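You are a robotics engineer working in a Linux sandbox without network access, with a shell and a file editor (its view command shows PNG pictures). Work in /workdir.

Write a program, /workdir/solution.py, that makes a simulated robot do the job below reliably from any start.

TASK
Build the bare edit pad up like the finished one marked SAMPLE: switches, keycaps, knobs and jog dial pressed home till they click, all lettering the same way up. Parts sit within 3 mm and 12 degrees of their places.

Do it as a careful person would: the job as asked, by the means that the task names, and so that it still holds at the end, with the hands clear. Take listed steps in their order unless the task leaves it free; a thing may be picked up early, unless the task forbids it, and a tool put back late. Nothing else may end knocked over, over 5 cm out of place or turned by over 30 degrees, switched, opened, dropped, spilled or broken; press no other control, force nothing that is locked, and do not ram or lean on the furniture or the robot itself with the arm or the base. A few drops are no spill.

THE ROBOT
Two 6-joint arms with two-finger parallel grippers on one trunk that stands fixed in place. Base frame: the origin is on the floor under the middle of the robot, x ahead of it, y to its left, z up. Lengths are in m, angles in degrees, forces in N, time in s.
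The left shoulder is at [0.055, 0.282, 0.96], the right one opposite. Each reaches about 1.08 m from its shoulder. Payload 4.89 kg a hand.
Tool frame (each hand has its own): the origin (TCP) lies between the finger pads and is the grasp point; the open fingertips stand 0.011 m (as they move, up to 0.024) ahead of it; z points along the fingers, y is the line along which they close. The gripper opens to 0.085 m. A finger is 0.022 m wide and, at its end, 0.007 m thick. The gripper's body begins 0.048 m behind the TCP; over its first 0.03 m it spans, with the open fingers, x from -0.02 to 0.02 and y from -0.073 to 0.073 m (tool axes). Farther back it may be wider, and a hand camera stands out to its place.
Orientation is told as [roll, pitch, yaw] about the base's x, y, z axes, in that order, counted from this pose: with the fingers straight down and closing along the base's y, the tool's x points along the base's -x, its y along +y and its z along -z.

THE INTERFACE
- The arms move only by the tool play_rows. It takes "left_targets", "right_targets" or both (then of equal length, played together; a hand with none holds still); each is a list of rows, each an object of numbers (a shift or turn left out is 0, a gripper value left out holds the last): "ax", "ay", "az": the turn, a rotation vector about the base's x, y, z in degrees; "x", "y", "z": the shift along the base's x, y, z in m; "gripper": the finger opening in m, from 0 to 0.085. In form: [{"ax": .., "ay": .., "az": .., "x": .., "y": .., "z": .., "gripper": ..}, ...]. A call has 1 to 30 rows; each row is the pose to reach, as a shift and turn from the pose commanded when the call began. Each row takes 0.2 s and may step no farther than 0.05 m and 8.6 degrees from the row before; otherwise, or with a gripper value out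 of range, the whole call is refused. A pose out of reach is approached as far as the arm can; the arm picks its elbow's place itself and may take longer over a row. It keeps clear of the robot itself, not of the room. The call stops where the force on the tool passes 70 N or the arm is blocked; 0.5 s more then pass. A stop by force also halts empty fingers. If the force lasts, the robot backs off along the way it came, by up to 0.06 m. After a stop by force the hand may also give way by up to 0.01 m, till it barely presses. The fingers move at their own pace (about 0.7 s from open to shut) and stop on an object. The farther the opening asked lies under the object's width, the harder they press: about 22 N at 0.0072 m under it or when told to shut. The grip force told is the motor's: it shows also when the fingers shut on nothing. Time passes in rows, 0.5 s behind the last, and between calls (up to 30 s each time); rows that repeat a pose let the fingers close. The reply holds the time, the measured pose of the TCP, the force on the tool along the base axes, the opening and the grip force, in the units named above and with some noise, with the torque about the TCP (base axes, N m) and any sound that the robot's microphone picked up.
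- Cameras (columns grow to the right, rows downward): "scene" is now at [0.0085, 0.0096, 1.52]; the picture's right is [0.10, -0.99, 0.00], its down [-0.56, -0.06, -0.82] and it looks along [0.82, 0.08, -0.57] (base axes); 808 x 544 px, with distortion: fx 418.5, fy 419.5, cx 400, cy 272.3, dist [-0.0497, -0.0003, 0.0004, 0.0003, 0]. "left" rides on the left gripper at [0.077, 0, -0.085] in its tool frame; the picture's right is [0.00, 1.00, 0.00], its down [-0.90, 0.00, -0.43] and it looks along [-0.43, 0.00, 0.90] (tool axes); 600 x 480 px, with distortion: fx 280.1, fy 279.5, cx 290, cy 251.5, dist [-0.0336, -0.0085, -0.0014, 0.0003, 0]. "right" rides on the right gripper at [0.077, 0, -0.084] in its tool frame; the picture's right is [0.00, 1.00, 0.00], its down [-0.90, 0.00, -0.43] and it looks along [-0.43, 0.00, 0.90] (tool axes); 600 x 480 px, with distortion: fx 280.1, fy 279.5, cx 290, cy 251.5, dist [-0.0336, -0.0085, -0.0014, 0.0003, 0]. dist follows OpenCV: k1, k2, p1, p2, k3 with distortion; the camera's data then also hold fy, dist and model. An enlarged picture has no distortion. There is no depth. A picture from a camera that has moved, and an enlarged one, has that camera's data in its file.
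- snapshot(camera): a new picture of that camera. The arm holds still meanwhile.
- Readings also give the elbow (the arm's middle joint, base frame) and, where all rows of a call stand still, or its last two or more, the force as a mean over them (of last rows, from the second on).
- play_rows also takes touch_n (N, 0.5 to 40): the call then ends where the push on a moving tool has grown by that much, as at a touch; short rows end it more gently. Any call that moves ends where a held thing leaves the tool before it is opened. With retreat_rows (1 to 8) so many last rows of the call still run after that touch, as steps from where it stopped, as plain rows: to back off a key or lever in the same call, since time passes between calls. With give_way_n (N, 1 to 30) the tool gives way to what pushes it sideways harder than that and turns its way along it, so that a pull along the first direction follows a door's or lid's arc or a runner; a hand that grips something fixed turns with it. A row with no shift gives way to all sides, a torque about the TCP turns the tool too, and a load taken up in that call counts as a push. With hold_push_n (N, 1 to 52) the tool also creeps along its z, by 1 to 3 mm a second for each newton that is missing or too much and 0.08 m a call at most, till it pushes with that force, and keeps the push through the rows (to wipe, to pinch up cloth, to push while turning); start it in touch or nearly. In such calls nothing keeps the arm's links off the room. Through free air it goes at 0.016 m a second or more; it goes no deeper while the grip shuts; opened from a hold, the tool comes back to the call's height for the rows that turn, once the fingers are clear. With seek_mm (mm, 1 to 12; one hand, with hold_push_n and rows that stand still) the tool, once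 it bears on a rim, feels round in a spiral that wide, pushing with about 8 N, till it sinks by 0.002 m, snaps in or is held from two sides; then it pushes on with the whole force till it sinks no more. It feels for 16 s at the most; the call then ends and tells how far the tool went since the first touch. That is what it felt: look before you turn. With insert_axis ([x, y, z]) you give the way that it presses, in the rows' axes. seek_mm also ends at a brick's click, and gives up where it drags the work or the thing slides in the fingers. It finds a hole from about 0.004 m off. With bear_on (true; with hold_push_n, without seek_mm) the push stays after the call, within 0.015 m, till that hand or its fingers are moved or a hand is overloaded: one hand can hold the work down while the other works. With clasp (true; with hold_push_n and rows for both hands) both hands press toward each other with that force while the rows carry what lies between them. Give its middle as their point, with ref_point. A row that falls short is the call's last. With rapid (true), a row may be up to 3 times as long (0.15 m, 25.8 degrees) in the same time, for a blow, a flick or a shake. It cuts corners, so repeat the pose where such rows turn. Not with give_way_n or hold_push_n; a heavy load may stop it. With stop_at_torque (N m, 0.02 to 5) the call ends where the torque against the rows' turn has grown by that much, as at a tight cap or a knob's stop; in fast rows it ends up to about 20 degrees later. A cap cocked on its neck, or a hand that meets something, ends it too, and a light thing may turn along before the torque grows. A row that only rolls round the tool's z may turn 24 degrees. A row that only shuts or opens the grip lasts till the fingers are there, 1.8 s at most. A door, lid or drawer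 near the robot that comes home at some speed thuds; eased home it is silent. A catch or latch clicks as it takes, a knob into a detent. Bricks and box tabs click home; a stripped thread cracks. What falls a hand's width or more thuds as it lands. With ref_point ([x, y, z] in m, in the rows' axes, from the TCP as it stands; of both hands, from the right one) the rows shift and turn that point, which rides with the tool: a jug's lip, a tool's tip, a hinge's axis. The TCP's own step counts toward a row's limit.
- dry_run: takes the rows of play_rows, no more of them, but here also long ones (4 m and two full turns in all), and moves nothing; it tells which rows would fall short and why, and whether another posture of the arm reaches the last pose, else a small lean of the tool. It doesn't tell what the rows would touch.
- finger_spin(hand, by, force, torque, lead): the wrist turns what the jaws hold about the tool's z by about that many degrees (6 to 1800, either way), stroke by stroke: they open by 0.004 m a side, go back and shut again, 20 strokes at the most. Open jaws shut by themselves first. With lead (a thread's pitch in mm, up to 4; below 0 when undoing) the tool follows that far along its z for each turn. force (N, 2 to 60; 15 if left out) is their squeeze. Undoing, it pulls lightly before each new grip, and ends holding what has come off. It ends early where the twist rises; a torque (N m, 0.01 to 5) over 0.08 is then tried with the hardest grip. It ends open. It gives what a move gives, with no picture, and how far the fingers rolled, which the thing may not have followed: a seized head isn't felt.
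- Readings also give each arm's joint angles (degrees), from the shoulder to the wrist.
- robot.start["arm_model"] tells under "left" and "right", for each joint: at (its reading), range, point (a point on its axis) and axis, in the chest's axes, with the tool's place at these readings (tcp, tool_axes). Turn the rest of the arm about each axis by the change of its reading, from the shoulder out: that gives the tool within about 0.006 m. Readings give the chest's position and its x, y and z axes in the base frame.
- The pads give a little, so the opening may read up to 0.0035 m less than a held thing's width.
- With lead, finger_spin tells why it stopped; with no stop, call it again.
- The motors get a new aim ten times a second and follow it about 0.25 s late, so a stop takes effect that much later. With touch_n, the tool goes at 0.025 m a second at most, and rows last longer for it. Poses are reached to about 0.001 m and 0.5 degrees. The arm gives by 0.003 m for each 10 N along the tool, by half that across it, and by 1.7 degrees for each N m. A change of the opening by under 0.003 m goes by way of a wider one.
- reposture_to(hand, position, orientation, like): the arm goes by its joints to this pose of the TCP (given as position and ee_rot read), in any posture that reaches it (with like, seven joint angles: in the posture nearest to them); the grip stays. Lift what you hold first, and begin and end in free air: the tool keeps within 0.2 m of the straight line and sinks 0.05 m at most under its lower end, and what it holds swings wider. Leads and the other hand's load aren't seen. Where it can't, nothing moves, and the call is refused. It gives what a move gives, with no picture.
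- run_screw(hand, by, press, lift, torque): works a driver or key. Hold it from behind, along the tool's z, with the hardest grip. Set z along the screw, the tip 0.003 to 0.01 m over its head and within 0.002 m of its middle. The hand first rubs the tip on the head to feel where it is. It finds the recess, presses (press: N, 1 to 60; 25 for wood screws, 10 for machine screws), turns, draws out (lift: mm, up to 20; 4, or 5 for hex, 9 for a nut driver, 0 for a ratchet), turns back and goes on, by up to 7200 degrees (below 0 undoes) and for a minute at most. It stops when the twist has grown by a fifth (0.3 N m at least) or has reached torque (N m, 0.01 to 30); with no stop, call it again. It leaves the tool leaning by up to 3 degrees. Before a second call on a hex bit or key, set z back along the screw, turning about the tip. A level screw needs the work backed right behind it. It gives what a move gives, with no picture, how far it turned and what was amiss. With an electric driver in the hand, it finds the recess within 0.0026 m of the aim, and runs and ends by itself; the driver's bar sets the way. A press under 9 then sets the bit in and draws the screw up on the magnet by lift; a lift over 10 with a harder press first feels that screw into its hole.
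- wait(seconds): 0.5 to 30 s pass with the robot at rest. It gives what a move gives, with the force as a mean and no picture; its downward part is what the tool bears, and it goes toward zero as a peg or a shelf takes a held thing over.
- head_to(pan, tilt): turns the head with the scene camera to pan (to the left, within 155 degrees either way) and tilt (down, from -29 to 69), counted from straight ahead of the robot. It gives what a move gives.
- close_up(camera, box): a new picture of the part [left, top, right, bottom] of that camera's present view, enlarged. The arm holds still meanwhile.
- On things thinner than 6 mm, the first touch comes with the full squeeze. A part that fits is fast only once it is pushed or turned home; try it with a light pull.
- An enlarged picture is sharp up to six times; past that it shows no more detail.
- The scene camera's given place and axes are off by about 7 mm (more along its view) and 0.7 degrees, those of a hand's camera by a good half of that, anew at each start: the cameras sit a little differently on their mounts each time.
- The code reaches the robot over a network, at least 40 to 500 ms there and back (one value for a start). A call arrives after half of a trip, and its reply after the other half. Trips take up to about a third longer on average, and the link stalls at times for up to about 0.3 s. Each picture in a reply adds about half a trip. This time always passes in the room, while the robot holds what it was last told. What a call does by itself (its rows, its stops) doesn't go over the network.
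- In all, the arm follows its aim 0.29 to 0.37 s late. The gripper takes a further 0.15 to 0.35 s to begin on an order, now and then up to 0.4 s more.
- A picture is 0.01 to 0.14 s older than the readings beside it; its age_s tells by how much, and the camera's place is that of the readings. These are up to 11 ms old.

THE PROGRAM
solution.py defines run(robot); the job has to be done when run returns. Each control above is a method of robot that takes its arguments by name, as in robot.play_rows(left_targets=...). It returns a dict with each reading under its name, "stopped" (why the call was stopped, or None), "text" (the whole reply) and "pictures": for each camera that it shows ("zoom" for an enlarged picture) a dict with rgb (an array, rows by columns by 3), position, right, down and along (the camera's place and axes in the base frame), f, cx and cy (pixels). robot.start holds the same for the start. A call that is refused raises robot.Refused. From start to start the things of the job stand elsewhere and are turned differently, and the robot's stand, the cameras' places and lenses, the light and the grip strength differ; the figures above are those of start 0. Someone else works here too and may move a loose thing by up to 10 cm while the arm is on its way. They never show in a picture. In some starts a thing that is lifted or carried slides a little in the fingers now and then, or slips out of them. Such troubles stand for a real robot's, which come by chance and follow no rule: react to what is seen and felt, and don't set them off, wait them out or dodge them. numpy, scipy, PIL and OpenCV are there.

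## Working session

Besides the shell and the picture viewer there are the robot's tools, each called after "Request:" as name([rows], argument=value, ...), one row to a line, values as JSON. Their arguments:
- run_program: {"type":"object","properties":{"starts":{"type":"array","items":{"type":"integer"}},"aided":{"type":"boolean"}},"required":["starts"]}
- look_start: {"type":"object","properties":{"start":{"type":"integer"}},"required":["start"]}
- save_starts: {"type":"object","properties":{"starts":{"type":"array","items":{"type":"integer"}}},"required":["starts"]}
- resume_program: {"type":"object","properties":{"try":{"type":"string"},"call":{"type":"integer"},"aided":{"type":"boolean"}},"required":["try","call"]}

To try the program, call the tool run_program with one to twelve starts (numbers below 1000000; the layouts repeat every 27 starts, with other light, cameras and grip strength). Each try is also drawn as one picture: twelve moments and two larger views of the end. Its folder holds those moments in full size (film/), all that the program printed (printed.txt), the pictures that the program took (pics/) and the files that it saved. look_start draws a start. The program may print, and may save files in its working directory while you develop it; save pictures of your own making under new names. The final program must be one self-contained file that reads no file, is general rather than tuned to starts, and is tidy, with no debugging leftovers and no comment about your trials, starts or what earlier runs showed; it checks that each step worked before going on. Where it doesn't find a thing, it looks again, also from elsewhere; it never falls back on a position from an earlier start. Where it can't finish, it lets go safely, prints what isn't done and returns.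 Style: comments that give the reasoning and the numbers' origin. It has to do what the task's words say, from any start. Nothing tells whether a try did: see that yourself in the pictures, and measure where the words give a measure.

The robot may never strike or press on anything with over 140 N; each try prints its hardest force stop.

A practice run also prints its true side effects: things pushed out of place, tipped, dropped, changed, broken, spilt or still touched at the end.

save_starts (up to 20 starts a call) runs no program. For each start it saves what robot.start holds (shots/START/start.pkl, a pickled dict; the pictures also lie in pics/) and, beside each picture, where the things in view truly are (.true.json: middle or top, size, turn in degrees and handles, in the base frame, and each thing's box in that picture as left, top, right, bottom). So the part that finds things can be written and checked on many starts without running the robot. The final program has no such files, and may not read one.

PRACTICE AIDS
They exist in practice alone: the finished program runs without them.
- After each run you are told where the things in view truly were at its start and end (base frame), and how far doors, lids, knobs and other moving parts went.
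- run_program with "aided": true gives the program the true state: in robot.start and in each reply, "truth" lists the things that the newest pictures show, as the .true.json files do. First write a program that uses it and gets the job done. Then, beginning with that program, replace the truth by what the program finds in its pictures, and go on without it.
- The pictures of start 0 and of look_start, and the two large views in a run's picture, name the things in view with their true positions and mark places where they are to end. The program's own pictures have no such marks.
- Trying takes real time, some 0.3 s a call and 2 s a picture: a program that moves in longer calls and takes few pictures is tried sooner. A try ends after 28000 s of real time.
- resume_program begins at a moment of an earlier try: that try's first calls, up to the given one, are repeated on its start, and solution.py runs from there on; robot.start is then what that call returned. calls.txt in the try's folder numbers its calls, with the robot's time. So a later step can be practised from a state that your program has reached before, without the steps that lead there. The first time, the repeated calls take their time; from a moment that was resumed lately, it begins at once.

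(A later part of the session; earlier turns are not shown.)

```bash
cd /workdir; cat src/a_geometry.py src/b_shapes.py src/bb_kit.py
```

```text
import itertools
from contextlib import suppress
from dataclasses import dataclass, replace
from functools import cached_property, lru_cache

import cv2
import numpy as np
from scipy import ndimage
from scipy.optimize import least_squares
from scipy.spatial import ConvexHull
from scipy.spatial.transform import Rotation

# ----------------------------------------------------------------------------
# Geometry. Lengths are in m, angles in degrees, poses are 4 x 4 matrices.
# ----------------------------------------------------------------------------

MM = 0.001
X, Y, UP = np.eye(3)
DOWNWARD = np.diag([-1.0, 1.0, -1.0])  # the tool's axes at roll, pitch, yaw 0


def turn(rotation_vector):
    return Rotation.from_rotvec(rotation_vector, degrees=True).as_matrix()


def turn_of(axes):
    return Rotation.from_matrix(axes).as_rotvec(degrees=True)


def norm(vectors):
    return np.linalg.norm(vectors, axis=-1)


def unit(vectors):
    return vectors / np.maximum(norm(vectors), 1e-12)[..., None]


def wrap(angle):
    return (angle + 180) % 360 - 180


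def angle_between(a, b):
    return np.degrees(np.arccos(np.clip(unit(a) @ unit(b), -1, 1)))


def heading(vector):
    return np.degrees(np.arctan2(vector[1], vector[0]))


def pose_of(place=(0, 0, 0), axes=np.eye(3)):
    pose = np.eye(4)
    pose[:3, :3], pose[:3, 3] = axes, place
    return pose


def shifted(pose, by):
    return pose_of(pose[:3, 3] + by, pose[:3, :3])


def inverse(pose):
    return np.linalg.inv(pose)


def tilt_of(pose):
    return angle_between(pose[:3, 2], UP)


def spun(pose, angle):
    return pose @ pose_of(axes=turn(UP * angle))


def apply(pose, points):
    return np.asarray(points) @ pose[:3, :3].T + pose[:3, 3]


def ramp(values, zero, one):
    return np.clip((values - zero) / (one - zero), 0, 1)


def lattice(*axes):
    return np.array(list(itertools.product(*axes)), float)


def grid(reach, step, first=X, second=Y):
    """Offsets on a square grid in the plane of two directions, out to a radius."""
    ticks = np.arange(-round(reach / step), round(reach / step) + 1) * step
    offsets = (ticks[:, None, None] * first + ticks[:, None] * second).reshape(-1, 3)
    return offsets[norm(offsets) <= reach + step / 2]


# ----------------------------------------------------------------------------
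# Shapes
# ----------------------------------------------------------------------------

@dataclass
class Shape:
    """Convex bodies, given by points on their edges and faces."""
    edges: np.ndarray    # rows: point, direction, and the normal if it is on a round wall
    faces: np.ndarray    # rows: point, normal scaled by the area, colour number
    hulls: list          # each body's corners
    planes: list         # each body's bounding planes

    def __add__(self, other):
        return Shape(np.vstack([self.edges, other.edges]), np.vstack([self.faces, other.faces]),
                     self.hulls + other.hulls, self.planes + other.planes)

    def at(self, place):
        return Shape(self.edges + np.pad(place, (0, 6)), self.faces + np.pad(place, (0, 4)),
                     [hull + place for hull in self.hulls],
                     [p - np.outer(p[:, :3] @ place, [0, 0, 0, 1]) for p in self.planes])

    @cached_property
    def corners(self):
        return np.vstack(self.hulls)

    @cached_property
    def middle(self):
        return (self.corners.min(0) + self.corners.max(0)) / 2

    def in_sight(self, points, eye):
        """Whether the ray from each point to the eye misses all bodies. They are
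        shrunk a little, so that a body's own near surface hides nothing."""
        clear = np.ones(len(points), bool)
        for planes in self.planes:
            outside = points @ planes[:, :3].T + planes[:, 3] + 0.1 * MM
            rate = (eye - points) @ planes[:, :3].T + 1e-12
            crossing = -outside / rate
            enters = np.where(rate < 0, crossing, 0).max(1).clip(0)
            clear &= enters >= np.where(rate > 0, crossing, 1).min(1)
        return clear

    def edges_seen(self, eye):
        points, directions, normals = np.hsplit(self.edges, 3)
        # A round wall makes an edge only where the view grazes it.
        seen = np.abs((normals * unit((eye - points) * [1, 1, 0])).sum(1)) < np.sin(np.pi / ROUND)
        seen[seen] = self.in_sight(points[seen], eye)
        return points[seen], directions[seen]

    def resting(self, axes):
        """The pose with these axes that has the middle over the origin and the
        lowest corner level with it."""
        place = -axes @ self.middle
        place[2] = -(self.corners @ axes[2]).min()
        return pose_of(place, axes)


# Hues as log(red / green) and log(green / blue), less those of the desk's wood:
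# that takes out the camera's colour cast and most of the shading.
HUES = {"red": (0.9, -0.3), "orange": (0.35, 0.75), "yellow": (-0.08, 0.85),
        "green": (-1.0, 0.2), "blue": (-0.7, -1.02), "purple": (0.23, -1.1)}
NEUTRAL = (-0.2, -0.42)
COLOURS = [*HUES, "white", "black", "grey"]
ROUND = 24  # sides of a round body


def body(colour, rings, sides=4, soft=(), longer=0.0, pitch=2.0, blunt=1.0):
    """An upright square or round body from rings of (half width, height), in mm.
    One ring alone is a printed patch. `soft` rings make no visible edge; nor do
    the last `blunt` mm before a corner. `longer` adds to the half width in x."""
    angles = (np.arange(sides) + 0.5) * 2 * np.pi / sides
    outward = np.column_stack([np.cos(angles), np.sin(angles), np.zeros(sides)])
    if sides == 4:
        outward = np.sign(outward)
    loops = np.array([outward * [half + longer, half, 0] + UP * z for half, z in rings])
    edges = []

    def add_edge(a, b, spare, normal=(0, 0, 0)):
        length = norm(b - a) - 2 * spare
        count = max(1, round(length / pitch))
        for along in spare + (np.arange(count) + 0.5) / count * length:
            edges.append(np.r_[(a + unit(b - a) * along) * MM, unit(b - a), normal])

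    for loop in np.delete(loops, soft, axis=0):
        for a, b, out in zip(loop, np.roll(loop, 1, axis=0), outward):
            if sides < ROUND:
                add_edge(a, b, blunt)
            else:
                edges.append(np.r_[a * MM, np.cross(UP, out), 0, 0, 0])
    for lower, upper in zip(loops, loops[1:]):
        for a, b, out in zip(lower, upper, outward):
            if b[2] - a[2] > pitch and blunt <= pitch / 2:
                add_edge(a, b, 0, out * (sides == ROUND))

    panels = []  # four-cornered; the ends are covered by a band round their middle
    bands = [loops[0] * [0.5, 0.5, 1], *loops, loops[-1] * [0.5, 0.5, 1]]
    for lower, upper in zip(bands, bands[1:]):
        a, b = (lower + upper) / 2, np.roll(lower + upper, 1, axis=0) / 2
        panels += [np.column_stack([(a + share * (b - a)) * MM, np.cross(upper - lower, b - a),
                                    np.full(sides, COLOURS.index(colour))])
                   for share in (0.2, 0.5, 0.8)]
    hulls = [loops.reshape(-1, 3) * MM] if len(rings) > 1 else []
    return Shape(np.reshape(edges, (-1, 9)), np.vstack(panels), hulls,
                 [np.unique(ConvexHull(hull).equations.round(7), axis=0) for hull in hulls])


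# ----------------------------------------------------------------------------
# The kit. Its sizes were measured in calibrated close-ups. A part's origin is
# the middle of its foot. The pad's is the middle of its top, with x along the
# lettering and y up it.
# ----------------------------------------------------------------------------

@dataclass(eq=False)
class Kind:
    name: str
    shape: Shape
    looks: list          # the share of each colour in its picture, for each way it may lie
    width: float         # between the fingers
    flank: tuple         # half length, foot and top (mm) of the side that a finger holds
    grip_step: int       # it can be gripped every so many degrees round its axis
    symmetry: int        # it is the same after this turn
    tipped: tuple        # the tilts at which it can lie, from its outline
    settling: float      # let go at this tilt, about half its tipping angle, it ends upright
    easy_lean: float     # a lean of the hand that still holds it well for pressing
    home: float          # its foot's height over the pad's top when it is home
    stroke: float        # from there up to where it is clear of its socket or shaft
    lettering: np.ndarray = None


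SWITCH = Kind("switch",
              body("black", [(5.8, 0), (6.8, 1.2), (6.8, 5.35)], soft=[0])
              + body("white", [(7.8, 5.35), (7.8, 9.9), (6.0, 11.6)])
              + body("red", [(3.5, 11.6)])
              + body("red", [(1.6, 11.6), (1.6, 14.8)], soft=[0, 1], blunt=2),
              [{"white": 0.55, "red": 0.15}, {"white": 0.25, "black": 0.5}],
              15.6 * MM, (7.8, 5.35, 9.9), 90, 90, (90, 77, 141), 22, 8, -5.2 * MM, 5.2 * MM)
KNOB = Kind("knob", body("black", [(9.45, 0), (9.45, 15.65), (8.5, 16.5)], ROUND)
            + body("black", [(3.05, 0)], ROUND),
            [{"black": 0.9}], 18.9 * MM, (4, 0, 15.6),
            15, 15, (90, 180), 24, 15, 1.6 * MM, 10 * MM)
DIAL = Kind("jog dial", body("grey", [(21.95, 0), (21.95, 14.4), (21.0, 15.3)], ROUND)
            + body("black", [(4.05, 0)], ROUND),
            [{"grey": 0.9}], 43.9 * MM, (5, 0, 14.4),
            15, 15, (90, 180), 35, 15, 1.6 * MM, 10 * MM)


def keycap(colour, lettering=None):
    return Kind(colour + " keycap", body(colour, [(8.8, 0), (8.8, 5.4), (7.57, 11.3)], soft=[1]),
                [{colour: 0.8}], 17.8 * MM, (8.8, 0, 5.4),
                90, 360, (92, 105, 180), 32, 10, 6.6 * MM, 3 * MM, lettering)


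def shaft(radius, nut):
    return (body("grey", [(nut, 0), (nut, 1.7)], 6, soft=[0], blunt=0.5)
            + body("grey", [(radius, 0), (radius, 11.6)], ROUND, soft=[0, 1], blunt=2))


PAD_HEIGHT = 24.4 * MM
CASE = body("black", [(49.6, -24.4), (49.6, -0.3)], soft=[0], longer=44.9, pitch=4, blunt=8)
SOCKET = body("black", [(7.5, 0)], pitch=3)
SOCKETS = np.array([[-74 + 23 * i, y, 0] for y in (20, -20) for i in range(4)]) * MM
SHAFTS = np.array([[36, 29, 0], [74, 29, 0], [55, -17, 0]]) * MM
# The room that the sample takes with its sign and stand, in its own frame. The
# stand has the desk's colour, so that pictures alone would take it for free desk.
SAMPLE_ROOM = body("grey", [(72, -45), (72, 18)], longer=38).at(Y * 10 * MM)


@dataclass(eq=False)
class Seat:
    kind: Kind
    place: np.ndarray     # on the pad's top
    bare: Shape = None    # what shows there while the part is missing
    under: object = None  # the seat that has to be filled first
    done: bool = False

    @property
    def foot(self):
        return self.place + UP * self.kind.home


def seats_for(keycaps, done=False):
    """The pad's seats in the order of the task: switches, keycaps, knobs, dial."""
    switches = [Seat(SWITCH, place, SOCKET, done=done) for place in SOCKETS]
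    return (switches
            + [Seat(kind, s.place, under=s, done=done) for kind, s in zip(keycaps, switches)]
            + [Seat(KNOB, place, shaft(3, 6.45), done=done) for place in SHAFTS[:2]]
            + [Seat(DIAL, SHAFTS[2], shaft(4, 7.4), done=done)])


def pad_shape(seats):
    return sum([s.kind.shape.at(s.foot) if s.done else s.bare.at(s.place)
                for s in seats if s.done or s.bare], CASE)
```

```bash
cd /workdir; cat src/c_view.py src/d_fit.py src/e_pad.py src/f_sample.py
```

```text
# ----------------------------------------------------------------------------
# Pictures
# ----------------------------------------------------------------------------

class View:
    """A picture with its camera. `mount_error` leads from the camera's given pose
    to its true one, `wood` is the desk's shade as this camera sees it, and
    `screens` are the corners of bodies that block the view."""

    def __init__(self, picture, mount_error=np.eye(4), wood=None, screens=()):
        self.wood = wood
        self.rgb = np.ascontiguousarray(picture["rgb"], np.uint8)
        axes = np.column_stack([picture[k] for k in ("right", "down", "along")])
        self.given = pose_of(picture["position"], Rotation.from_matrix(axes).as_matrix())
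        self.pose = self.given @ mount_error
        self.focal = np.array([picture["f"], picture.get("fy", picture["f"])], float)
        self.centre = np.array([picture["cx"], picture["cy"]], float)
        self.dist = np.array(picture.get("dist", np.zeros(5)), float)
        self.size = np.array(self.rgb.shape[1::-1])
        self.logs = log_picture(self.rgb, 1.0)
        self.unhidden = np.ones(self.rgb.shape[:2], np.uint8)
        for corners in screens:
            self.hide(corners)

    def outline(self, corners):
        return cv2.convexHull(np.int32(self.project(corners).clip(-9999, 9999).round()))

    def hide(self, corners):
        if len(corners):
            cv2.fillConvexPoly(self.unhidden, self.outline(corners), 0)
            cv2.polylines(self.unhidden, [self.outline(corners)], True, 0, 7)

    @property
    def eye(self):
        return self.pose[:3, 3]

    def scale_at(self, point):
        """Pixels per m at a point."""
        return self.focal[0] / ((point - self.eye) @ self.pose[:3, 2])

    def project(self, points):
        local = (points - self.eye) @ self.pose[:3, :3]
        flat = local[..., :2] / np.maximum(local[..., 2:], 1e-4)
        if self.dist.any():
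            # The polynomial folds back outside the picture, hence the limit.
            k1, k2, p1, p2, k3 = self.dist
            flat = np.clip(flat, -4, 4)
            r2 = np.minimum((flat ** 2).sum(-1, keepdims=True), 2.5)
            tangential = np.array([p2, p1])
            flat = flat * (1 + r2 * (k1 + r2 * (k2 + r2 * k3))
                           + 2 * (flat @ tangential)[..., None]) + r2 * tangential
        return self.centre + self.focal * flat

    def on_level(self, pixels, height):
        """Where the rays through pixels meet the level plane at a height."""
        flat = (np.reshape(pixels, (-1, 2)) - self.centre) / self.focal
        if self.dist.any():
            flat = cv2.undistortPoints(flat[:, None], np.eye(3), self.dist)[:, 0]
        rays = np.column_stack([flat, np.ones(len(flat))]) @ self.pose[:3, :3].T
        return self.eye + rays * (height - self.eye[2]) / np.minimum(rays[:, 2:], -1e-3)

    def shows(self, pixels):
        inside = np.clip(pixels, 3, self.size - 4)
        columns, rows = inside.astype(int).T
        return np.all(inside == pixels, axis=-1) & (self.unhidden[rows, columns] > 0)

    def sample(self, image, points):
        """An image of this view's size, read at a two-dimensional array of points."""
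        pixels = self.project(points).astype(np.float32)
        return cv2.remap(image, pixels, None, cv2.INTER_LINEAR)

    @cached_property
    def shades(self):
        """Each pixel's two log colour ratios and its log brightness."""
        logs = np.log(cv2.GaussianBlur(self.rgb.astype(np.float32), (0, 0), 0.8) + 8)
        return np.dstack([logs[..., :2] - logs[..., 1:], logs.mean(-1)])

    @cached_property
    def bare_desk(self):
        """Which pixels show the desk. Dark ones don't count: they may be the floor,
        or a glossy wall that mirrors the wood."""
        redness, warmth, light = tones(self.shades - self.wood)
        bare = (abs(redness) < 0.075) & (abs(warmth - 0.04) < 0.21) & (light > -0.75)
        return np.float32(bare * self.unhidden)

    def covered_desk(self):
        """Which pixels can't show wood, however it is lit."""
        redness, warmth, _ = tones(self.shades - self.wood)
        return np.float32(((abs(redness) > 0.17) | (abs(warmth - 0.1) > 0.35)) * self.unhidden)

    def shadow(self):
        """How the light at each pixel differs from the usual, judged by the wood near it."""
        shades = np.float32(self.shades - self.wood)[::8, ::8]
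        redness, warmth, _ = tones(shades)
        wooden = (abs(redness) < 0.075) & (abs(warmth - 0.13) < 0.25) & (self.unhidden[::8, ::8] > 0)
        wooden = np.float32(wooden)[..., None]
        near = (ndimage.gaussian_filter(shades * wooden, (5, 5, 0))
                / (ndimage.gaussian_filter(wooden, (5, 5, 0)) + 0.02))
        return cv2.resize(near, tuple(self.size))

    @cached_property
    def masks(self):
        """For each colour, how well each pixel fits it (0 to 1). Gloss and shade
        shift the brightness, so white, grey and black overlap. Black goes on to 2,
        so that a black part stands out from the dark pad."""
        shades = self.shades - self.wood - self.shadow() * [0.5, 0.5, 0.85]
        redness, warmth, light = tones(shades)
        nearest = np.argmin([norm(shades[..., :2] - hue)
                             for hue in (*HUES.values(), NEUTRAL, (0, 0))], axis=0)
        plain = (nearest >= len(HUES)) * ramp(redness, 0.14, 0.08)
        neutral = plain * ramp(warmth, -0.14, -0.24)
        masks = {name: nearest == number for number, name in enumerate(HUES)}
        masks["white"] = neutral * ramp(light, -0.45, -0.15)
        masks["grey"] = neutral * ramp(light, -0.85, -0.45)
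        masks["black"] = np.maximum(neutral * np.interp(light, [-1.9, -0.85, -0.25], [2, 1, 0]),
                                    plain * ramp(light, -0.65, -1.05))
        return {name: np.float32(mask * self.unhidden) for name, mask in masks.items()}


def tones(shades):
    """Redness, warmth and lightness. The desk and all greys lie on one line of hues;
    redness is the distance from that line."""
    return shades[..., 0] - 0.45 * shades[..., 1], shades[..., 1], shades[..., 2]


# ----------------------------------------------------------------------------
# Fitting a shape's edges to pictures
# ----------------------------------------------------------------------------

FAINT = 0.02  # change of log brightness per pixel that wood grain and noise stay under


def log_picture(rgb, blur):
    """The offset keeps the grain of dark areas from looking like edges."""
    return cv2.GaussianBlur(np.log(rgb.astype(np.float32) + 25), (0, 0), blur)


def edge_pixels(view, shape, pose):
    """The shape's visible edge points, their pixels and the edges' normals there."""
    points, directions = shape.edges_seen(apply(inverse(pose), view.eye))
    pixels = view.project(apply(pose, points))
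    along = unit(view.project(apply(pose, points + 0.1 * MM * directions)) - pixels)
    return points, pixels, along[:, ::-1] * [-1, 1]


def edge_scores(view, shape, poses, offsets, slack):
    """How well the picture bears out each pose at each offset. An edge counts if
    one of its direction lies within `slack` of it."""
    shrink = min(1.0, 1.5 / (slack * view.scale_at(poses[0][:3, 3])))
    small = cv2.resize(view.rgb, None, fx=shrink, fy=shrink, interpolation=cv2.INTER_AREA)
    dv, du = np.gradient(log_picture(small, 0.7), axis=(0, 1))
    bins = 12
    across = np.array([norm(du * np.cos(a) + dv * np.sin(a))
                       for a in np.arange(bins) * np.pi / bins])
    across = (across - np.roll(across, bins // 2, axis=0)).clip(0)
    evidence = ndimage.maximum_filter(across / (across + 2 * FAINT), (1, 3, 3))
    # What is hidden or outside the picture speaks neither for nor against a pose.
    evidence = ndimage.gaussian_filter(evidence, (0, 0.8, 0.8)) - 0.3
    evidence *= cv2.resize(view.unhidden, small.shape[1::-1])
    evidence = np.pad(evidence, ((0, 0), (1, 1), (1, 1)))

    scores = []
    for pose in poses:
        points, _, normals = edge_pixels(view, shape, pose)
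        thin = slice(None, None, len(points) // 250 + 1)
        slot = np.round(np.arctan2(*normals[thin].T[::-1]) * bins / np.pi).astype(int) % bins
        pixels = (view.project(apply(pose, points[thin]) + offsets[:, None]) + 0.5) * shrink + 1
        pixels = pixels.clip(0, np.array(evidence.shape[:0:-1]) - 1).astype(int)
        scores.append(evidence[slot, pixels[..., 1], pixels[..., 0]].mean(1))
    return np.array(scores)


def search(views, shape, poses, reach, step):
    """Slides each pose to where it fits best within `reach`; gives (score, pose)."""
    offsets = grid(reach, step)
    scores = np.mean([edge_scores(view, shape, poses, offsets, step) for view in views], 0)
    return [(row.max(), shifted(pose, offsets[row.argmax()])) for row, pose in zip(scores, poses)]


def best_of(scored):
    return max(scored, key=lambda pair: pair[0])


def nearest_edges(view, shape, pose, reach):
    """For each visible edge point: the point, its normal in the picture, the way
    (pixels) along it to the likeliest edge, and how clear that edge is (0 to 1)."""
    points, pixels, normals = edge_pixels(view, shape, pose)
    reach = max(reach * view.scale_at(pose[:3, 3]), 1.2)
    seen = view.shows(pixels)
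    points, pixels, normals = points[seen], pixels[seen], normals[seen]
    if not len(points):
        return points, normals, np.zeros(0), np.zeros(0)
    steps = np.arange(-round(4 * reach) - 2, round(4 * reach) + 3) * 0.5
    lines = (pixels[:, None] + steps[:, None] * normals[:, None]).astype(np.float32)
    slope = norm(np.gradient(cv2.remap(view.logs, lines, None, cv2.INTER_CUBIC,
                                       borderMode=cv2.BORDER_REPLICATE), 0.5, axis=1))
    before, here, after = slope[:, :-2], slope[:, 1:-1], slope[:, 2:]
    clarity = here ** 2 / (here ** 2 + FAINT ** 2) * (here > before) * (here >= after)
    liking = clarity * here ** 0.3 * np.exp(-0.5 * (steps[1:-1] / reach) ** 2)
    peak = np.arange(len(points)), liking.argmax(1)
    bend = np.minimum(before[peak] - 2 * here[peak] + after[peak], -1e-9)
    ways = steps[1:-1][peak[1]] + np.clip(0.25 * (before[peak] - after[peak]) / bend, -0.3, 0.3)
    return points, normals, ways, clarity[peak]


def agreement(view, shape, pose, slack=0.3 * MM):
    """The share of the shape's visible edges that the picture shows in place."""
    _, _, ways, clarity = nearest_edges(view, shape, pose, slack)
    slack = max(slack * view.scale_at(pose[:3, 3]), 1.0)
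    return (clarity * np.exp(-0.5 * (ways / slack) ** 2)).sum() / max(len(ways), 30)


def colour_agreement(view, shape, pose):
    """The share of the shape's picture that has the right colour."""
    eye = apply(inverse(pose), view.eye)
    faces = shape.faces[shape.in_sight(shape.faces[:, :3], eye)]
    areas = abs(faces[:, 3:6] @ unit(eye))
    points = apply(pose, faces[None, :, :3])
    return sum(view.sample(view.masks[COLOURS[int(colour)]], points)[0].clip(0, 1)
               @ (areas * (faces[:, 6] == colour))
               for colour in np.unique(faces[:, 6])) / areas.sum()


def refine(views, shape, pose, slides=(X, Y), turns=(UP,), reach=1.0 * MM):
    """Draws a nearly right pose onto the pictures' edges, moving it only along
    `slides` and about `turns`. The reach narrows as the fit closes in."""
    radius = norm(shape.edges[:, :3]).max()

    def moved(x):  # all unknowns in mm, a turn as the way of the shape's rim
        spin = np.degrees(x[len(slides):] * MM / radius) @ np.reshape(turns, (-1, 3))
        return pose_of(pose[:3, 3] + x[:len(slides)] @ np.array(slides) * MM,
                       turn(spin) @ pose[:3, :3])

    nudges = np.eye(len(slides) + len(turns)) * 0.1
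    for near in np.geomspace(reach, 0.25 * MM, 6):
        stiffness, pull = np.eye(len(nudges)) * 0.02, np.zeros(len(nudges))
        for view in views:
            points, normals, ways, clarity = nearest_edges(view, shape, pose, near)
            per_mm = view.scale_at(pose[:3, 3]) * MM
            pixels = view.project(apply(pose, points))
            rates = np.array([((view.project(apply(moved(x), points)) - pixels) * normals).sum(1)
                              for x in nudges]) / (0.1 * per_mm)
            weights = clarity / (1 + (ways / max(near / MM * per_mm, 1.0)) ** 2)
            stiffness += (rates * weights) @ rates.T
            pull += (rates * weights) @ ways / per_mm
        pose = moved(np.linalg.solve(stiffness, pull))
    return pose


# ----------------------------------------------------------------------------
# Finding the bare pad, and calibrating a camera on its sockets
# ----------------------------------------------------------------------------

BARE = pad_shape(seats_for([]))
HALF_TURN = pose_of(2 * SOCKETS.mean(0), turn(UP * 180))  # leaves the sockets' pattern as it is


def dark_squares(view):
    """Middles and sides of the dark patches that would be squares if they lay
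    level, as they would measure 1 m below the camera."""
    grey = cv2.GaussianBlur(cv2.cvtColor(view.rgb, cv2.COLOR_RGB2GRAY), (0, 0), 0.7)
    found = []
    for level in np.geomspace(8, 200, 26):
        outlines, _ = cv2.findContours((grey < level).astype(np.uint8), cv2.RETR_LIST,
                                       cv2.CHAIN_APPROX_NONE)
        for outline in outlines:
            if not 80 < -cv2.contourArea(outline, oriented=True) < 20000:
                continue
            flat = view.on_level(outline, view.eye[2] - 1)[:, :2].astype(np.float32) / MM
            sides = cv2.minAreaRect(flat)[1]
            moments = cv2.moments(flat)
            if min(sides) > 0.82 * max(sides) and moments["m00"] > 0.86 * np.prod(sides):
                middle = np.array([moments["m10"], moments["m01"]]) / moments["m00"]
                found.append(np.r_[middle, np.sqrt(moments["m00"])] * MM)
    # A square shows at many grey levels: keep the median of its outlines.
    found, squares = np.reshape(found, (-1, 3)), []
    while len(found):
        same = norm(found[:, :2] - found[0, :2]) < 0.3 * found[0, 2]
        squares.append(np.median(found[same], axis=0))
        found = found[~same]
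    return np.reshape(squares, (-1, 3))


def find_sockets(view):
    """The bare pad's pose from the pattern of its sockets, and the pixel of each
    socket that shows (by its number); or None. The pattern's apparent size gives
    the height. It looks alike after a half turn, which the caller has to settle."""
    squares = dark_squares(view)
    if len(squares) < 6:
        return None
    spots = squares[:, :2] @ [1, 1j]
    pattern = SOCKETS[:, :2] @ [1, 1j]
    best = None
    for (a, b), ends in itertools.product(itertools.permutations(range(len(spots)), 2),
                                          ((0, 3), (1, 2))):
        factor = (spots[b] - spots[a]) / (pattern[ends[1]] - pattern[ends[0]])
        if not 12 * MM < squares[a, 2] / abs(factor) < 17 * MM:
            continue
        expected = spots[a] + factor * (pattern - pattern[ends[0]])
        misses = np.abs(expected[:, None] - spots) / abs(factor)
        cost = np.minimum(misses.min(1), 2 * MM).sum()
        seen = misses.min(1) < 2 * MM
        if seen.sum() >= 7 and (best is None or cost < best[0]):
            best = cost, np.flatnonzero(seen), spots[misses.argmin(1)[seen]]
    if best is None:
        return None
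    _, numbers, spots = best
    factor, origin = np.polyfit(pattern[numbers], spots, 1)
    below = view.eye[2] - 1
    place = view.eye + ([origin.real, origin.imag, below] - view.eye) / abs(factor)
    pixels = view.project(np.column_stack([spots.real, spots.imag, np.full(len(spots), below)]))
    return pose_of(place, turn(UP * np.angle(factor, deg=True))), dict(zip(numbers, pixels))


def half_turned(pad, sockets):
    """The other reading of the same pattern of sockets."""
    return pad @ HALF_TURN, {len(SOCKETS) - 1 - n: pixel for n, pixel in sockets.items()}


def solve_mount(sightings, pad, pad_spread):
    """The camera's mount error and the pad's pose that explain the sockets in
    several views at once, and the miss left (m). `pad_spread` tells how well
    the pad's x, y, z (mm) and turn are known already."""
    def unpack(x):
        return (pose_of(x[:3] * MM, turn(x[3:6])),
                pad @ pose_of(x[6:9] * MM, turn(UP * x[9])))

    def misses(x):
        mount_error, pose = unpack(x)
        rows = []
        for view, sockets in sightings:
            view.pose = view.given @ mount_error
            expected = view.project(apply(pose, SOCKETS[list(sockets)]))
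            rows.append((expected - list(sockets.values())) / view.scale_at(pose[:3, 3]))
        return np.concatenate(rows).ravel() / MM

    # A faint pull toward the given mount, scaled by its stated error.
    spread = np.r_[4, 4, 4, 0.4, 0.4, 0.4, pad_spread]
    x = least_squares(lambda x: np.r_[misses(x), 0.05 * x / spread], np.zeros(10),
                      loss="soft_l1", f_scale=0.15).x
    # Glare may spoil a socket or two; a whole view that doesn't fit still shows.
    return (*unpack(x), np.percentile(np.abs(misses(x)), 92) * MM)


def wood_shade(view, pad):
    """The desk's shade: the median of a band round the pad, which is mostly bare."""
    band = grid(0.15, 5 * MM)
    band = band[(np.abs(band[:, :2]) > CASE.corners.max(0)[:2] + 10 * MM).any(1)]
    pixels = view.project(apply(pad, band - UP * PAD_HEIGHT))
    columns, rows = pixels[view.shows(pixels)].astype(int).T
    return np.median(view.shades[rows, columns], axis=0)


# ----------------------------------------------------------------------------
# Reading the sample
# ----------------------------------------------------------------------------

BLANK = keycap("grey")
FINISHED = pad_shape(seats_for([BLANK] * len(SOCKETS), done=True))


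def coloured_blobs(view):
    """Pixel, size and hue number of each compact patch of a strong colour."""
    blobs = []
    for number, hue in enumerate(HUES):
        mask = cv2.morphologyEx(np.uint8(view.masks[hue]), cv2.MORPH_OPEN, np.ones((3, 3)))
        for outline in cv2.findContours(mask, cv2.RETR_EXTERNAL, cv2.CHAIN_APPROX_NONE)[0]:
            moments = cv2.moments(cv2.convexHull(outline))
            sides = cv2.minAreaRect(outline)[1]
            if moments["m00"] > 150 and min(sides) > 0.5 * max(sides):
                blobs.append([moments["m10"] / moments["m00"], moments["m01"] / moments["m00"],
                              np.sqrt(moments["m00"]), number])
    return np.reshape(blobs, (-1, 4))


def sample_poses(view):
    """The poses of a finished pad that would put its keycaps on the picture's best
    two-by-four pattern of coloured patches. Such a flat pattern leaves a half
    turn and the sense of the tilt open."""
    blobs = coloured_blobs(view)
    pixels, sizes, patterns = blobs[:, :2], blobs[:, 2], []
    for a, b in itertools.permutations(range(len(blobs)), 2):
        along = pixels[b] - pixels[a]
        if not 0.8 < norm(along) / sizes[a] < 1.7:
            continue
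        for down in pixels - pixels[a]:
            steps = np.column_stack([along, down])
            if not 0.8 < np.linalg.det(steps) / (along @ along) < 2.4:
                continue
            exact = np.linalg.solve(steps, (pixels - pixels[a]).T).T
            misses = norm(exact - exact.round())
            for first in range(3):
                column, row = (exact.round() + [first, 0]).astype(int).T
                fits = (misses < 0.25) & np.isin(column, range(4)) & np.isin(row, range(2))
                hues = len(set(blobs[fits, 3]))
                if hues >= 5:
                    patterns.append((hues - abs(unit(along) @ unit(down)),
                                     (column + 4 * row)[fits], pixels[fits]))
    if not patterns:
        return []
    _, numbers, pixels = best_of(patterns)
    _, turns, places, _ = cv2.solvePnPGeneric(
        SOCKETS[numbers], (pixels - view.centre) / view.focal, np.eye(3), view.dist,
        flags=cv2.SOLVEPNP_IPPE)
    to_top = pose_of(-UP * BLANK.home - BLANK.shape.middle)
    poses = [view.pose @ pose_of(place.ravel(), turn(np.degrees(spin.ravel()))) @ to_top
             for spin, place in zip(turns, places) if np.isfinite(spin).all()]
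    return poses + [pose @ HALF_TURN for pose in poses]


def fit_sample(view):
    """The sample's pose, or None if the picture doesn't show it clearly."""
    fits = [(0, None)]
    for pose in sample_poses(view):
        for reach in (4 * MM, 2 * MM):
            pose = refine([view], FINISHED, pose, (X, Y, UP), (X, Y, UP), reach)
        fits.append((agreement(view, FINISHED, pose), pose))
    score, pose = best_of(fits)
    if score < 0.6:
        return None
    # Only the knobs settle the half turn, so both their possible places have to show.
    knobs = apply(pose, np.vstack([SHAFTS, apply(HALF_TURN, SHAFTS)]))
    return pose if view.shows(view.project(knobs)).all() else None


def cap_top(view, image, pose, half_width, half_height):
    """A keycap's top (half sizes in mm) as seen from straight above."""
    across, up = np.meshgrid(np.arange(-half_width, half_width, 0.15) * MM,
                             np.arange(half_height, -half_height, -0.15) * MM)
    top = np.dstack([across, up, np.full_like(up, 2 * BLANK.shape.middle[2])])
    return view.sample(image, apply(pose, top))


def read_keycaps(view, sample):
    """Colour and lettering of the sample's keycaps, in the order of the sockets."""
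    keycaps, shades = [], np.float32(view.shades - view.wood)
    for place in SOCKETS:
        pose = sample @ pose_of(place + UP * BLANK.home)
        *hue, light = np.median(cap_top(view, shades, pose, 6.5, 6.5), axis=(0, 1))
        # A white keycap's lightness is about 0.5, a black one's -0.9.
        hues = {**HUES, "white" if light > -0.2 else "black": NEUTRAL}
        colour = min(hues, key=lambda name: norm(np.subtract(hue, hues[name])))
        keycaps.append(keycap(colour, cap_top(view, view.logs, pose, 6.6, 3.5)))
    return keycaps


def lettering_match(view, kind, pose):
    """How well a keycap's top correlates with the sample's, which was seen less sharply."""
    top = cv2.GaussianBlur(cap_top(view, view.logs, pose, 7.8, 4.7), (0, 0), 2)
    return cv2.matchTemplate(top, kind.lettering, cv2.TM_CCOEFF_NORMED).max()


def lettering_up(views, kind, pose):
    """Of a keycap's four quarter turns, the one whose lettering reads most like
    the sample's; gives (correlation, pose)."""
    return best_of((np.mean([lettering_match(view, kind, turned) for view in views]), turned)
                   for turned in (spun(pose, angle) for angle in range(0, 360, 90)))
```

```bash
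cd /workdir; cat src/g_parts.py src/h_desk.py src/i_arm.py
```

```text
# ----------------------------------------------------------------------------
# Recognising loose parts
# ----------------------------------------------------------------------------

# Qualities of a fit. A thing that merely has a part's colour and width, such as a
# plug or a memory stick, shares three of its sides at most and stays under the second.
SURE_FIT, FAIR_FIT = 0.72, 0.64
UPRIGHT = 10  # a part tilted less than this stands on its foot


def ring_mean(layer, inner, outer):
    """The mean of a map in a ring round each cell; radii in cells."""
    ticks = np.arange(-int(outer), int(outer) + 1)
    distance = np.hypot(ticks, ticks[:, None])
    ring = np.float32((distance >= inner) & (distance <= outer))
    return cv2.filter2D(np.float32(layer), -1, ring / ring.sum())


def likeness(layer_of, kind, cell):
    """How far each cell of the colour maps has all of a part's colours within its
    size, against an even ground (1 for a good match). Its first look is the likeliest."""
    radius = kind.width / 2 / cell
    scores = []
    for look, likelihood in zip(kind.looks, (1, 0.7)):
        matches = []
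        for colour, share in look.items():
            layer = layer_of(colour) / share
            ground, square = (ring_mean(layer ** n, 1.8 * radius, 2.4 * radius) for n in (1, 2))
            excess = ring_mean(layer, 0, radius) - ground - np.sqrt(abs(square - ground ** 2)) / 2
            matches.append(0.8 * excess.clip(0, 1) + 0.2 * excess.clip(0, 1.5))
        scores.append(likelihood * np.prod(matches, axis=0) ** (1 / len(look)))
    return np.max(scores, axis=0)


def locate(views, kind, guess, heights):
    """The place near `guess`, at one of the heights, that has the part's colours
    in all views; gives (likeness, place)."""
    ticks = np.arange(-72, 73, 1.5) * MM
    offsets = lattice(ticks, ticks, [0]).reshape(len(ticks), len(ticks), 3)
    found = []
    for height in heights:
        points = offsets + [guess[0], guess[1], height]
        scores = np.mean([likeness(lambda colour: view.sample(view.masks[colour], points),
                                   kind, 1.5 * MM) for view in views], axis=0)
        scores *= ramp(norm(offsets), 50 * MM, 10 * MM)
        found.append((scores.max(), points.reshape(-1, 3)[scores.argmax()]))
    return best_of(found)


def spill(view, kind, pose):
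    """How much of the part's colours goes on past its outline, beyond what the
    ground has of them all round."""
    outside = np.ones_like(view.unhidden)
    for hull in kind.shape.hulls:
        cv2.fillConvexPoly(outside, view.outline(apply(pose, hull)), 0)
    distance = cv2.distanceTransform(outside, cv2.DIST_L2, 3) / view.scale_at(pose[:3, 3])
    band = (distance > 0.7 * MM) & (distance < 2.2 * MM)
    values = np.max([view.masks[colour][band] for look in kind.looks for colour in look], axis=0)
    values = values.clip(0, 1)
    return max(values.mean() - np.median(values), 0) if band.any() else 1


def fit_quality(views, kind, pose):
    """Mostly the share of edges in place. Each view may shift the part by the few
    tenths of a mm by which the views disagree."""
    shape = kind.shape
    edges, colour, spilt = np.mean(
        [(agreement(view, shape, refine([view], shape, pose, turns=(), reach=0.4 * MM)),
          colour_agreement(view, shape, pose), spill(view, kind, pose)) for view in views], axis=0)
    return edges - 0.6 * max(0.6 - colour, 0) - 0.6 * spilt


def poses_lying(views, kind, tilt, ground):
    """The few best poses of a part that lies with this tilt over a point of the ground."""
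    poses = [shifted(kind.shape.resting(turn(UP * yaw) @ turn(Y * tilt)), ground)
             for yaw in np.arange(0, kind.grip_step if tilt % 180 == 0 else 360, 7.5)]
    scores, poses = map(np.array, zip(*search(views, kind.shape, poses, 7 * MM, 0.7 * MM)))
    peaks = np.flatnonzero(scores == ndimage.maximum_filter(scores, 7, mode="wrap"))
    return [refine(views, kind.shape, poses[n]) for n in peaks[np.argsort(-scores[peaks])[:4]]]


def judged(views, kind, pose, doubt=0.0):
    """(quality, kind, pose), with a keycap turned as its lettering says. Only an
    upright one shows lettering, which tells more than its outline does."""
    quality = fit_quality(views, kind, pose) - doubt
    if kind.lettering is not None and tilt_of(pose) < UPRIGHT:
        correlation, pose = lettering_up(views, kind, pose)
        quality += np.interp(correlation, [0.4, 0.8], [-0.3, 0.1])
    return quality, kind, pose


def identify(views, wanted, kinds, middle, desk_height, ground_height):
    """Which part lies at a place, and how; gives (quality, kind, pose). All kinds of
    a like colour compete, in every way they can rest on the desk. Only if none fits
    well is the wanted one tried on top of something, and leaning."""
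    fits = []
    for kind in kinds:
        score, place = locate(views, kind, middle, [desk_height + kind.shape.middle[2]])
        if kind is wanted or (score > 0.3 and norm((place - middle)[:2]) < 10 * MM):
            fits += [judged(views, kind, pose) for tilt in (0, *kind.tipped)
                     for pose in poses_lying(views, kind, tilt, np.r_[place[:2], desk_height])]
    if best_of(fits)[0] > SURE_FIT + 0.04:
        return best_of(fits)

    shape = wanted.shape
    for tilt in (0, *wanted.tipped, 25, 55, 120, 155):
        rise = apply(shape.resting(turn(Y * tilt)), shape.middle)[2]
        for ground in {max(middle[2] - rise, desk_height), ground_height}:
            place = locate(views, wanted, middle, [ground + rise])[1]
            for pose in poses_lying(views, wanted, tilt, np.r_[place[:2], ground])[:2]:
                # More unknowns always gain a little, hence the doubts.
                level = refine(views, shape, pose, (X, Y, UP), reach=1.5 * MM)
                leaning = refine(views, shape, level, (X, Y, UP), (X, Y, UP), 1.5 * MM)
                fits += [judged(views, wanted, each, doubt)
                         for each, doubt in ((level, 0.04), (leaning, 0.07))
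                         if apply(each, shape.corners)[:, 2].min() > desk_height - 1.5 * MM]
    return best_of(fits)


# ----------------------------------------------------------------------------
# The map of the desk
# ----------------------------------------------------------------------------

def top_of(planes, pose, cells):
    """How far a convex body reaches over each point; 0 where it isn't over it."""
    normals = planes[:, :3] @ pose[:3, :3].T
    outside = (cells - pose[:3, 3]) @ normals.T + planes[:, 3]
    rate = normals[:, 2] + 1e-9
    crossing = -outside / rate
    top = crossing[..., rate > 0].min(-1)
    return top.clip(0) * (top > crossing[..., rate < 0].max(-1))


class Desk:
    """For each cell of the desk round the pad, the colours lately seen there and a
    limit to how high anything there can stand. The cameras give no depth, but a ray
    that ends on bare desk has passed through free air."""
    CELL = 3 * MM
    LEVELS = np.array([0, 4, 8, 12, 17, 23, 30, 40, 52, 66, 82, 100, 125, 150]) * MM
    PART_MIDDLE = 8 * MM

    def __init__(self, pad, sample):
        self.sample_corners = apply(sample, SAMPLE_ROOM.corners)
        xs, ys = np.arange(-0.3, 0.3, self.CELL), np.arange(-0.63, 0.63, self.CELL)
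        self.cells = lattice(pad[0, 3] + xs, pad[1, 3] + ys, [0]).reshape(len(xs), len(ys), 3)
        self.set_height(pad)
        self.limits = np.full(self.cells.shape[:2], self.LEVELS[-1], np.float32)
        self.inland = np.zeros_like(self.limits)  # the distance behind the desk's front edge
        self.looks = np.zeros_like(self.limits)
        self.layers = {colour: np.zeros_like(self.limits) for colour in COLOURS}

    def set_height(self, pad):
        self.height = self.cells[..., 2] = pad[2, 3] - PAD_HEIGHT

    def add(self, view, pad):
        bare = cv2.erode(view.bare_desk, np.ones((2, 2)))
        # What covers the desk where nothing known is in the line of sight is new.
        covered = cv2.fillConvexPoly(view.covered_desk(), view.outline(self.sample_corners), 0)
        new = view.sample(covered, self.cells) > 0.99
        for level in self.LEVELS[1:]:
            way = (view.eye - self.cells) * level / (view.eye[2] - self.height)
            index = np.float32((self.cells + way - self.cells[0, 0]) / self.CELL)
            new &= cv2.remap(self.limits, index[..., 1], index[..., 0], cv2.INTER_NEAREST) < level
        new = ndimage.binary_dilation(ndimage.binary_erosion(new), iterations=3)
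        self.limits[new] = self.limits[new].clip(PAD_HEIGHT)
        for level in self.LEVELS[:-1]:
            open_cells = np.nonzero(self.limits > level)
            pixels = view.project(self.cells[open_cells] + UP * (level + 2 * MM))
            free = ndimage.map_coordinates(bare, pixels.T[::-1], order=1) > 0.99
            self.limits[tuple(index[free] for index in open_cells)] = level

        ground = top_of(CASE.planes[0], pad, self.cells)[..., None]
        pixels = np.float32(view.project(self.cells + UP * (ground + self.PART_MIDDLE)))
        seen = cv2.remap(view.unhidden, pixels, None, cv2.INTER_NEAREST)
        self.looks += seen
        weight = seen / self.looks.clip(1, 2.5)
        for colour, layer in self.layers.items():
            mask = cv2.blur(view.masks[colour], (3, 3))
            layer += weight * (cv2.remap(mask, pixels, None, cv2.INTER_LINEAR) - layer)

    def find_edge(self):
        """The front of the largest stretch of bare desk. From the head the desk's
        front face looks like some 27 mm more of its top."""
        labels, _ = ndimage.label(ndimage.binary_opening(self.limits == 0, iterations=2))
        bare = np.uint8(labels == np.bincount(labels[labels > 0], minlength=1).argmax())
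        cv2.fillConvexPoly(bare, cv2.convexHull(cv2.findNonZero(bare)), 1)
        self.inland = np.where(bare.any(0), bare.cumsum(0) * self.CELL - 27 * MM, 0)

    def likely_places(self, kind, pad):
        """(score, place) of the patches that have the part's colours and size; a
        patch with bare desk round it counts for more."""
        radius = kind.width / 2 / self.CELL
        taken = (self.limits > 0) & (self.inland > -15 * MM)
        scores = likeness(lambda colour: self.layers[colour] * taken, kind, self.CELL)
        crowded = ramp(ring_mean(self.limits > 5 * MM, radius + 4, radius + 7), 0, 0.4)
        scores *= np.where(top_of(CASE.planes[0], pad, self.cells) > 0, 0.6, 1 - 0.6 * crowded)
        peaks = (scores == ndimage.maximum_filter(scores, int(2 * radius) | 1)) & (scores > 0.08)
        return list(zip(scores[peaks], self.cells[peaks] + UP * self.PART_MIDDLE))

    def free_spots(self, kind, near):
        """Level poses, turned every way, on bare desk with room for a part and the fingers."""
        bare = (self.limits == 0) & (self.inland > 20 * MM)
        room = ndimage.distance_transform_edt(bare) * self.CELL
        places = self.cells[::8, ::8][room[::8, ::8] > kind.width / 2 + 20 * MM]
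        return np.array([pose_of(place, turn(UP * yaw)) for yaw in range(0, 360, 30)
                         for place in places[np.argsort(norm(places - near))[:80]]])


class Relief:
    """The desk's limits on a finer grid, with bodies of known shape in their true
    form. `known` and `left_out` are lists of (shape, pose)."""
    FINER = 3
    CELL = Desk.CELL / FINER

    def __init__(self, desk, known, left_out=()):
        self.origin = desk.cells[0, 0] - (X + Y) * self.CELL * (self.FINER // 2)
        self.heights = np.kron(desk.limits * (desk.inland >= 0),
                               np.ones((self.FINER, self.FINER), np.float32))
        # The limits are loose round a body, where no camera sees its foot.
        for shape, pose in (*known, *left_out):
            outline = cv2.convexHull(self.index(apply(pose, shape.corners))[:, ::-1].copy())
            cv2.fillConvexPoly(self.heights, outline, 0)
            cv2.polylines(self.heights, [outline], True, 0, round(12 * MM / self.CELL))
        for shape, pose in known:
            for hull, planes in zip(shape.hulls, shape.planes):
                corners = self.index(apply(pose, hull))
                window = tuple(map(slice, corners.min(0), corners.max(0) + 1))
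                rows, columns = np.mgrid[window] * self.CELL
                cells = self.origin + rows[..., None] * X + columns[..., None] * Y
                self.heights[window] = np.maximum(self.heights[window], top_of(planes, pose, cells))
        self.widened = {by: cv2.dilate(self.heights, np.ones((2 * by + 1,) * 2)) for by in (0, 2, 10)}

    def index(self, points):
        index = np.rint((points - self.origin)[..., :2] / self.CELL).astype(np.int32)
        return index.clip(0, np.int32(self.heights.shape) - 1)

    def depths(self, points, widening=0):
        """How deep points lie in the relief, widened by so many mm."""
        index = self.index(points)
        return self.origin[2] + self.widened[widening][index[..., 0], index[..., 1]] - points[..., 2]


# ----------------------------------------------------------------------------
# The robot's cameras and arms
# ----------------------------------------------------------------------------

class Mishap(Exception):
    """A step didn't work out; the caller looks again and tries anew."""


class Camera:
    def __init__(self, robot, name):
        self.robot, self.name = robot, name
        self.mount_error = np.eye(4)
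        self.wood = None
        self.frame = View(robot.start["pictures"][name])  # a whole picture, to aim close-ups

    def view_of(self, picture):
        return View(picture, self.mount_error, self.wood)

    def get_ready(self):
        self.frame.pose = self.frame.given @ self.mount_error

    def snapshot(self):
        self.get_ready()
        self.frame = self.view_of(self.robot.snapshot(camera=self.name)["pictures"][self.name])
        return self.frame

    def close_up(self, point, width):
        """An enlarged picture that is about `width` wide at the point."""
        self.get_ready()
        size = self.frame.size
        half = size * np.clip(width * self.frame.scale_at(point) / size[0], 1 / 6, 0.95) / 2
        middle = np.clip(self.frame.project(point), half, size - half)
        box = np.r_[middle - half, middle + half].round(1).tolist()
        return self.view_of(self.robot.close_up(camera=self.name, box=box)["pictures"]["zoom"])


class HandCamera(Camera):
    def __init__(self, robot, arm):
        super().__init__(robot, arm.side)
        self.arm = arm
        self.mount = inverse(arm.tool) @ self.frame.given

    def view_of(self, picture):
        # A picture's own position carries an offset in the base frame that no mount
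        # error can stand for, so the place is taken from the tool's reading.
        axes = np.column_stack([picture[k] for k in ("right", "down", "along")])
        place = self.arm.tool[:3, 3] - axes @ inverse(self.mount)[:3, 3]
        return View({**picture, "position": place}, self.mount_error, self.wood,
                    [apply(self.arm.tool, corners) for corners in hand_screens(self.arm.gap)])

    def get_ready(self):
        self.arm.come_to_rest()
        self.frame.pose = self.arm.tool @ self.mount @ self.mount_error


FINGER_HALF_WIDTH = 11 * MM


def fingertip(gap):
    """How far the fingertips stand ahead of the TCP; they swing forward as they shut."""
    return np.interp(gap / MM, [16, 30, 45, 60, 85], [24, 23.4, 21.7, 19.1, 11]) * MM


def both_sides(points, gap):
    """Points given in mm from the middle of one finger's inner tip edge, for both
    fingers and in the tool's frame."""
    points = points * MM + [0, gap / 2, fingertip(gap)]
    return [points, points * [1, -1, 1]]


def hand_screens(gap):
    """The corners of the fingers, knuckles and palm, which hide things from the camera."""
    return (both_sides(lattice([-12, 12], [0, 15], [0.5, -45]), gap)
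            + both_sides(np.vstack([lattice([-21, 21], [0, 36], [-40]),
                                    lattice([-21, 21], [0, 66], [-95])]), gap)
            + [lattice([-38, 38], [-45, 45], [-85, -62]) * MM])


@lru_cache
def hand_points(gap):
    """Points on the fingers, and farther apart on knuckles, camera, body and wrist."""
    across = np.linspace(-11, 11, 5)
    fingers = np.vstack([lattice(across, [0, 7], [0]), lattice(across, [0, 13], [-7, -20, -35])])
    rims = [np.column_stack([radius * np.cos(np.arange(10) * np.pi / 5),
                             radius * np.sin(np.arange(10) * np.pi / 5), np.full(10, z)]) * MM
            for radius, z in ((38, -76), (38, -120), (45, -170), (60, -240))]
    rest = [*both_sides(lattice([-18, 0, 18], [14, 32], [-45, -65]), gap), *rims,
            lattice([-18, 18], [-66, -48, 48, 66], [-68]) * MM,
            lattice([55, 75, 92], [-15, 15], [-72, -100]) * MM]
    return np.vstack(both_sides(fingers, gap)), np.vstack(rest)


class Arm:
    # From the arm model: the wrist's bend lies 0.242 m behind the TCP, 0.1 m from
    # the forearm's end and 0.134 m beside the arm's plane. Upper arm and forearm
    # stretch to 0.817 m and the wrist rolls by 175 degrees; both keep a reserve.
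    HAND, LINK, BESIDE, STRETCH, ROLL = 0.242, 0.1, 0.134, 0.808, 168
    ROW_SHIFT, ROW_TURN, ROWS = 0.045, 8.0, 30

    def __init__(self, robot, side):
        self.robot, self.side = robot, side
        self.base = np.add(robot.start["chest position"],
                           robot.start["arm_model"][side]["point"][0])
        self.outward = np.sign(self.base[1])
        # Beside the trunk it is out of the head camera's view and the other arm's way.
        self.parking = pose_of(self.base + [0.36, 0.14 * self.outward, 0.06], DOWNWARD)
        self.note(robot.start)
        self.aim = self.tool
        self.at_rest = True

    def note(self, reply):
        rotation = Rotation.from_euler("xyz", reply[self.side + "_ee_rot"], degrees=True)
        self.tool = pose_of(reply[self.side + "_position"], rotation.as_matrix() @ DOWNWARD)
        self.gap = reply[self.side + "_finger_gap"]
        return reply

    def come_to_rest(self):
        if not self.at_rest:
            self.note(self.robot.wait(seconds=0.5))
            self.at_rest = True

    def posture(self, poses):
        """How far the arm is stretched, and the wrist's roll, at poses of the tool."""
        ahead, across = poses[..., :3, 2], poses[..., :3, 0]
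        wrist = poses[..., :3, 3] - self.HAND * ahead - self.base
        beside = -self.outward * self.BESIDE
        pan = (np.arctan2(wrist[..., 1], wrist[..., 0])
               - np.arcsin(np.clip(beside / norm(wrist[..., :2]), -1, 1)))[..., None]
        sideways = np.cos(pan) * Y - np.sin(pan) * X
        link = unit(np.cross(ahead, sideways))
        roll = np.arctan2((np.cross(link, across) * ahead).sum(-1), -(link * across).sum(-1))
        return norm(wrist - self.LINK * link - beside * sideways), np.degrees(roll)

    def rolling(self, poses, start):
        return abs(self.posture(poses)[1] - self.posture(start)[1])

    def effort(self, poses):
        """A cost for each pose: endless out of reach, and rising near the limits."""
        stretch, roll = self.posture(poses)
        cost = ramp(stretch, self.STRETCH - 0.02, self.STRETCH) + ramp(abs(roll), 150, self.ROLL)
        return np.where((stretch < self.STRETCH) & (abs(roll) < self.ROLL), 0.5 * cost, np.inf)

    def way_between(self, start, goal):
        """Poses one row apart. The hand goes round the way that its wrist allows."""
        ends = []
        for pose in (start, goal):
            ahead = pose[:3, 2]
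            lean = unit(np.cross(-UP, ahead)) * angle_between(-UP, ahead)
            yaw = heading(-turn(-lean) @ pose[:3, 0])
            roll = self.posture(pose)[1]
            ends.append(np.r_[pose[:3, 3], lean, roll + wrap(yaw - roll)])
        span = ends[1] - ends[0]
        turning = norm(span[3:6]) + abs(span[6])
        rows = int(max(norm(span[:3]) / self.ROW_SHIFT, turning / self.ROW_TURN)) + 1
        return [pose_of(e[:3], turn(e[3:6]) @ turn(UP * e[6]) @ DOWNWARD)
                for e in np.linspace(*ends, rows + 1)[1:]]

    def drawn_in(self, pose):
        """The pose, moved toward the shoulder as far as it takes to reach it."""
        inward = unit((self.base - pose[:3, 3]) * [1, 1, 0])
        for _ in range(40):
            if self.posture(pose)[0] <= self.STRETCH:
                break
            pose = shifted(pose, 5 * MM * inward)
        return pose

    def play(self, poses, gap=None, **options):
        """Plays poses as rows; gives the last reply. It ends where a call is stopped."""
        for first in range(0, len(poses), self.ROWS):
            batch = poses[first:first + self.ROWS]
            rows = [dict(zip(("x", "y", "z", "ax", "ay", "az"),
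                             np.r_[pose[:3, 3] - self.aim[:3, 3],
                                   turn_of(pose[:3, :3] @ self.aim[:3, :3].T)].tolist()),
                         **({} if gap is None else {"gripper": float(gap)}))
                    for pose in batch]
            try:
                reply = self.note(self.robot.play_rows(**{self.side + "_targets": rows}, **options))
            except self.robot.Refused as refusal:
                raise Mishap("the move was refused: %s" % refusal) from None
            self.at_rest = False
            if reply["stopped"] or norm(self.tool[:3, 3] - batch[-1][:3, 3]) > 15 * MM:
                self.aim = self.tool
                break
            self.aim = batch[-1]
        return reply

    def move(self, goal, gap=None, **options):
        return self.play(self.way_between(self.aim, goal), gap, **options)

    def rise(self, height):
        return self.move(self.drawn_in(shifted(self.aim, UP * height)))

    def settle(self, goal):
        """Friction leaves the arm a few mm short of its aim; this makes up for it.
        Each move also scatters by some 0.4 mm, which is not worth chasing."""
        for _ in range(3):
            error = (goal - self.tool)[:3, 3]
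            if norm(error * [1, 1, 0.7]) < 0.65 * MM:
                break
            self.aim = shifted(goal, -0.7 * error)
            self.move(goal)
        self.aim = goal

    def set_gap(self, gap):
        return self.play([self.aim] * 2, gap)
```

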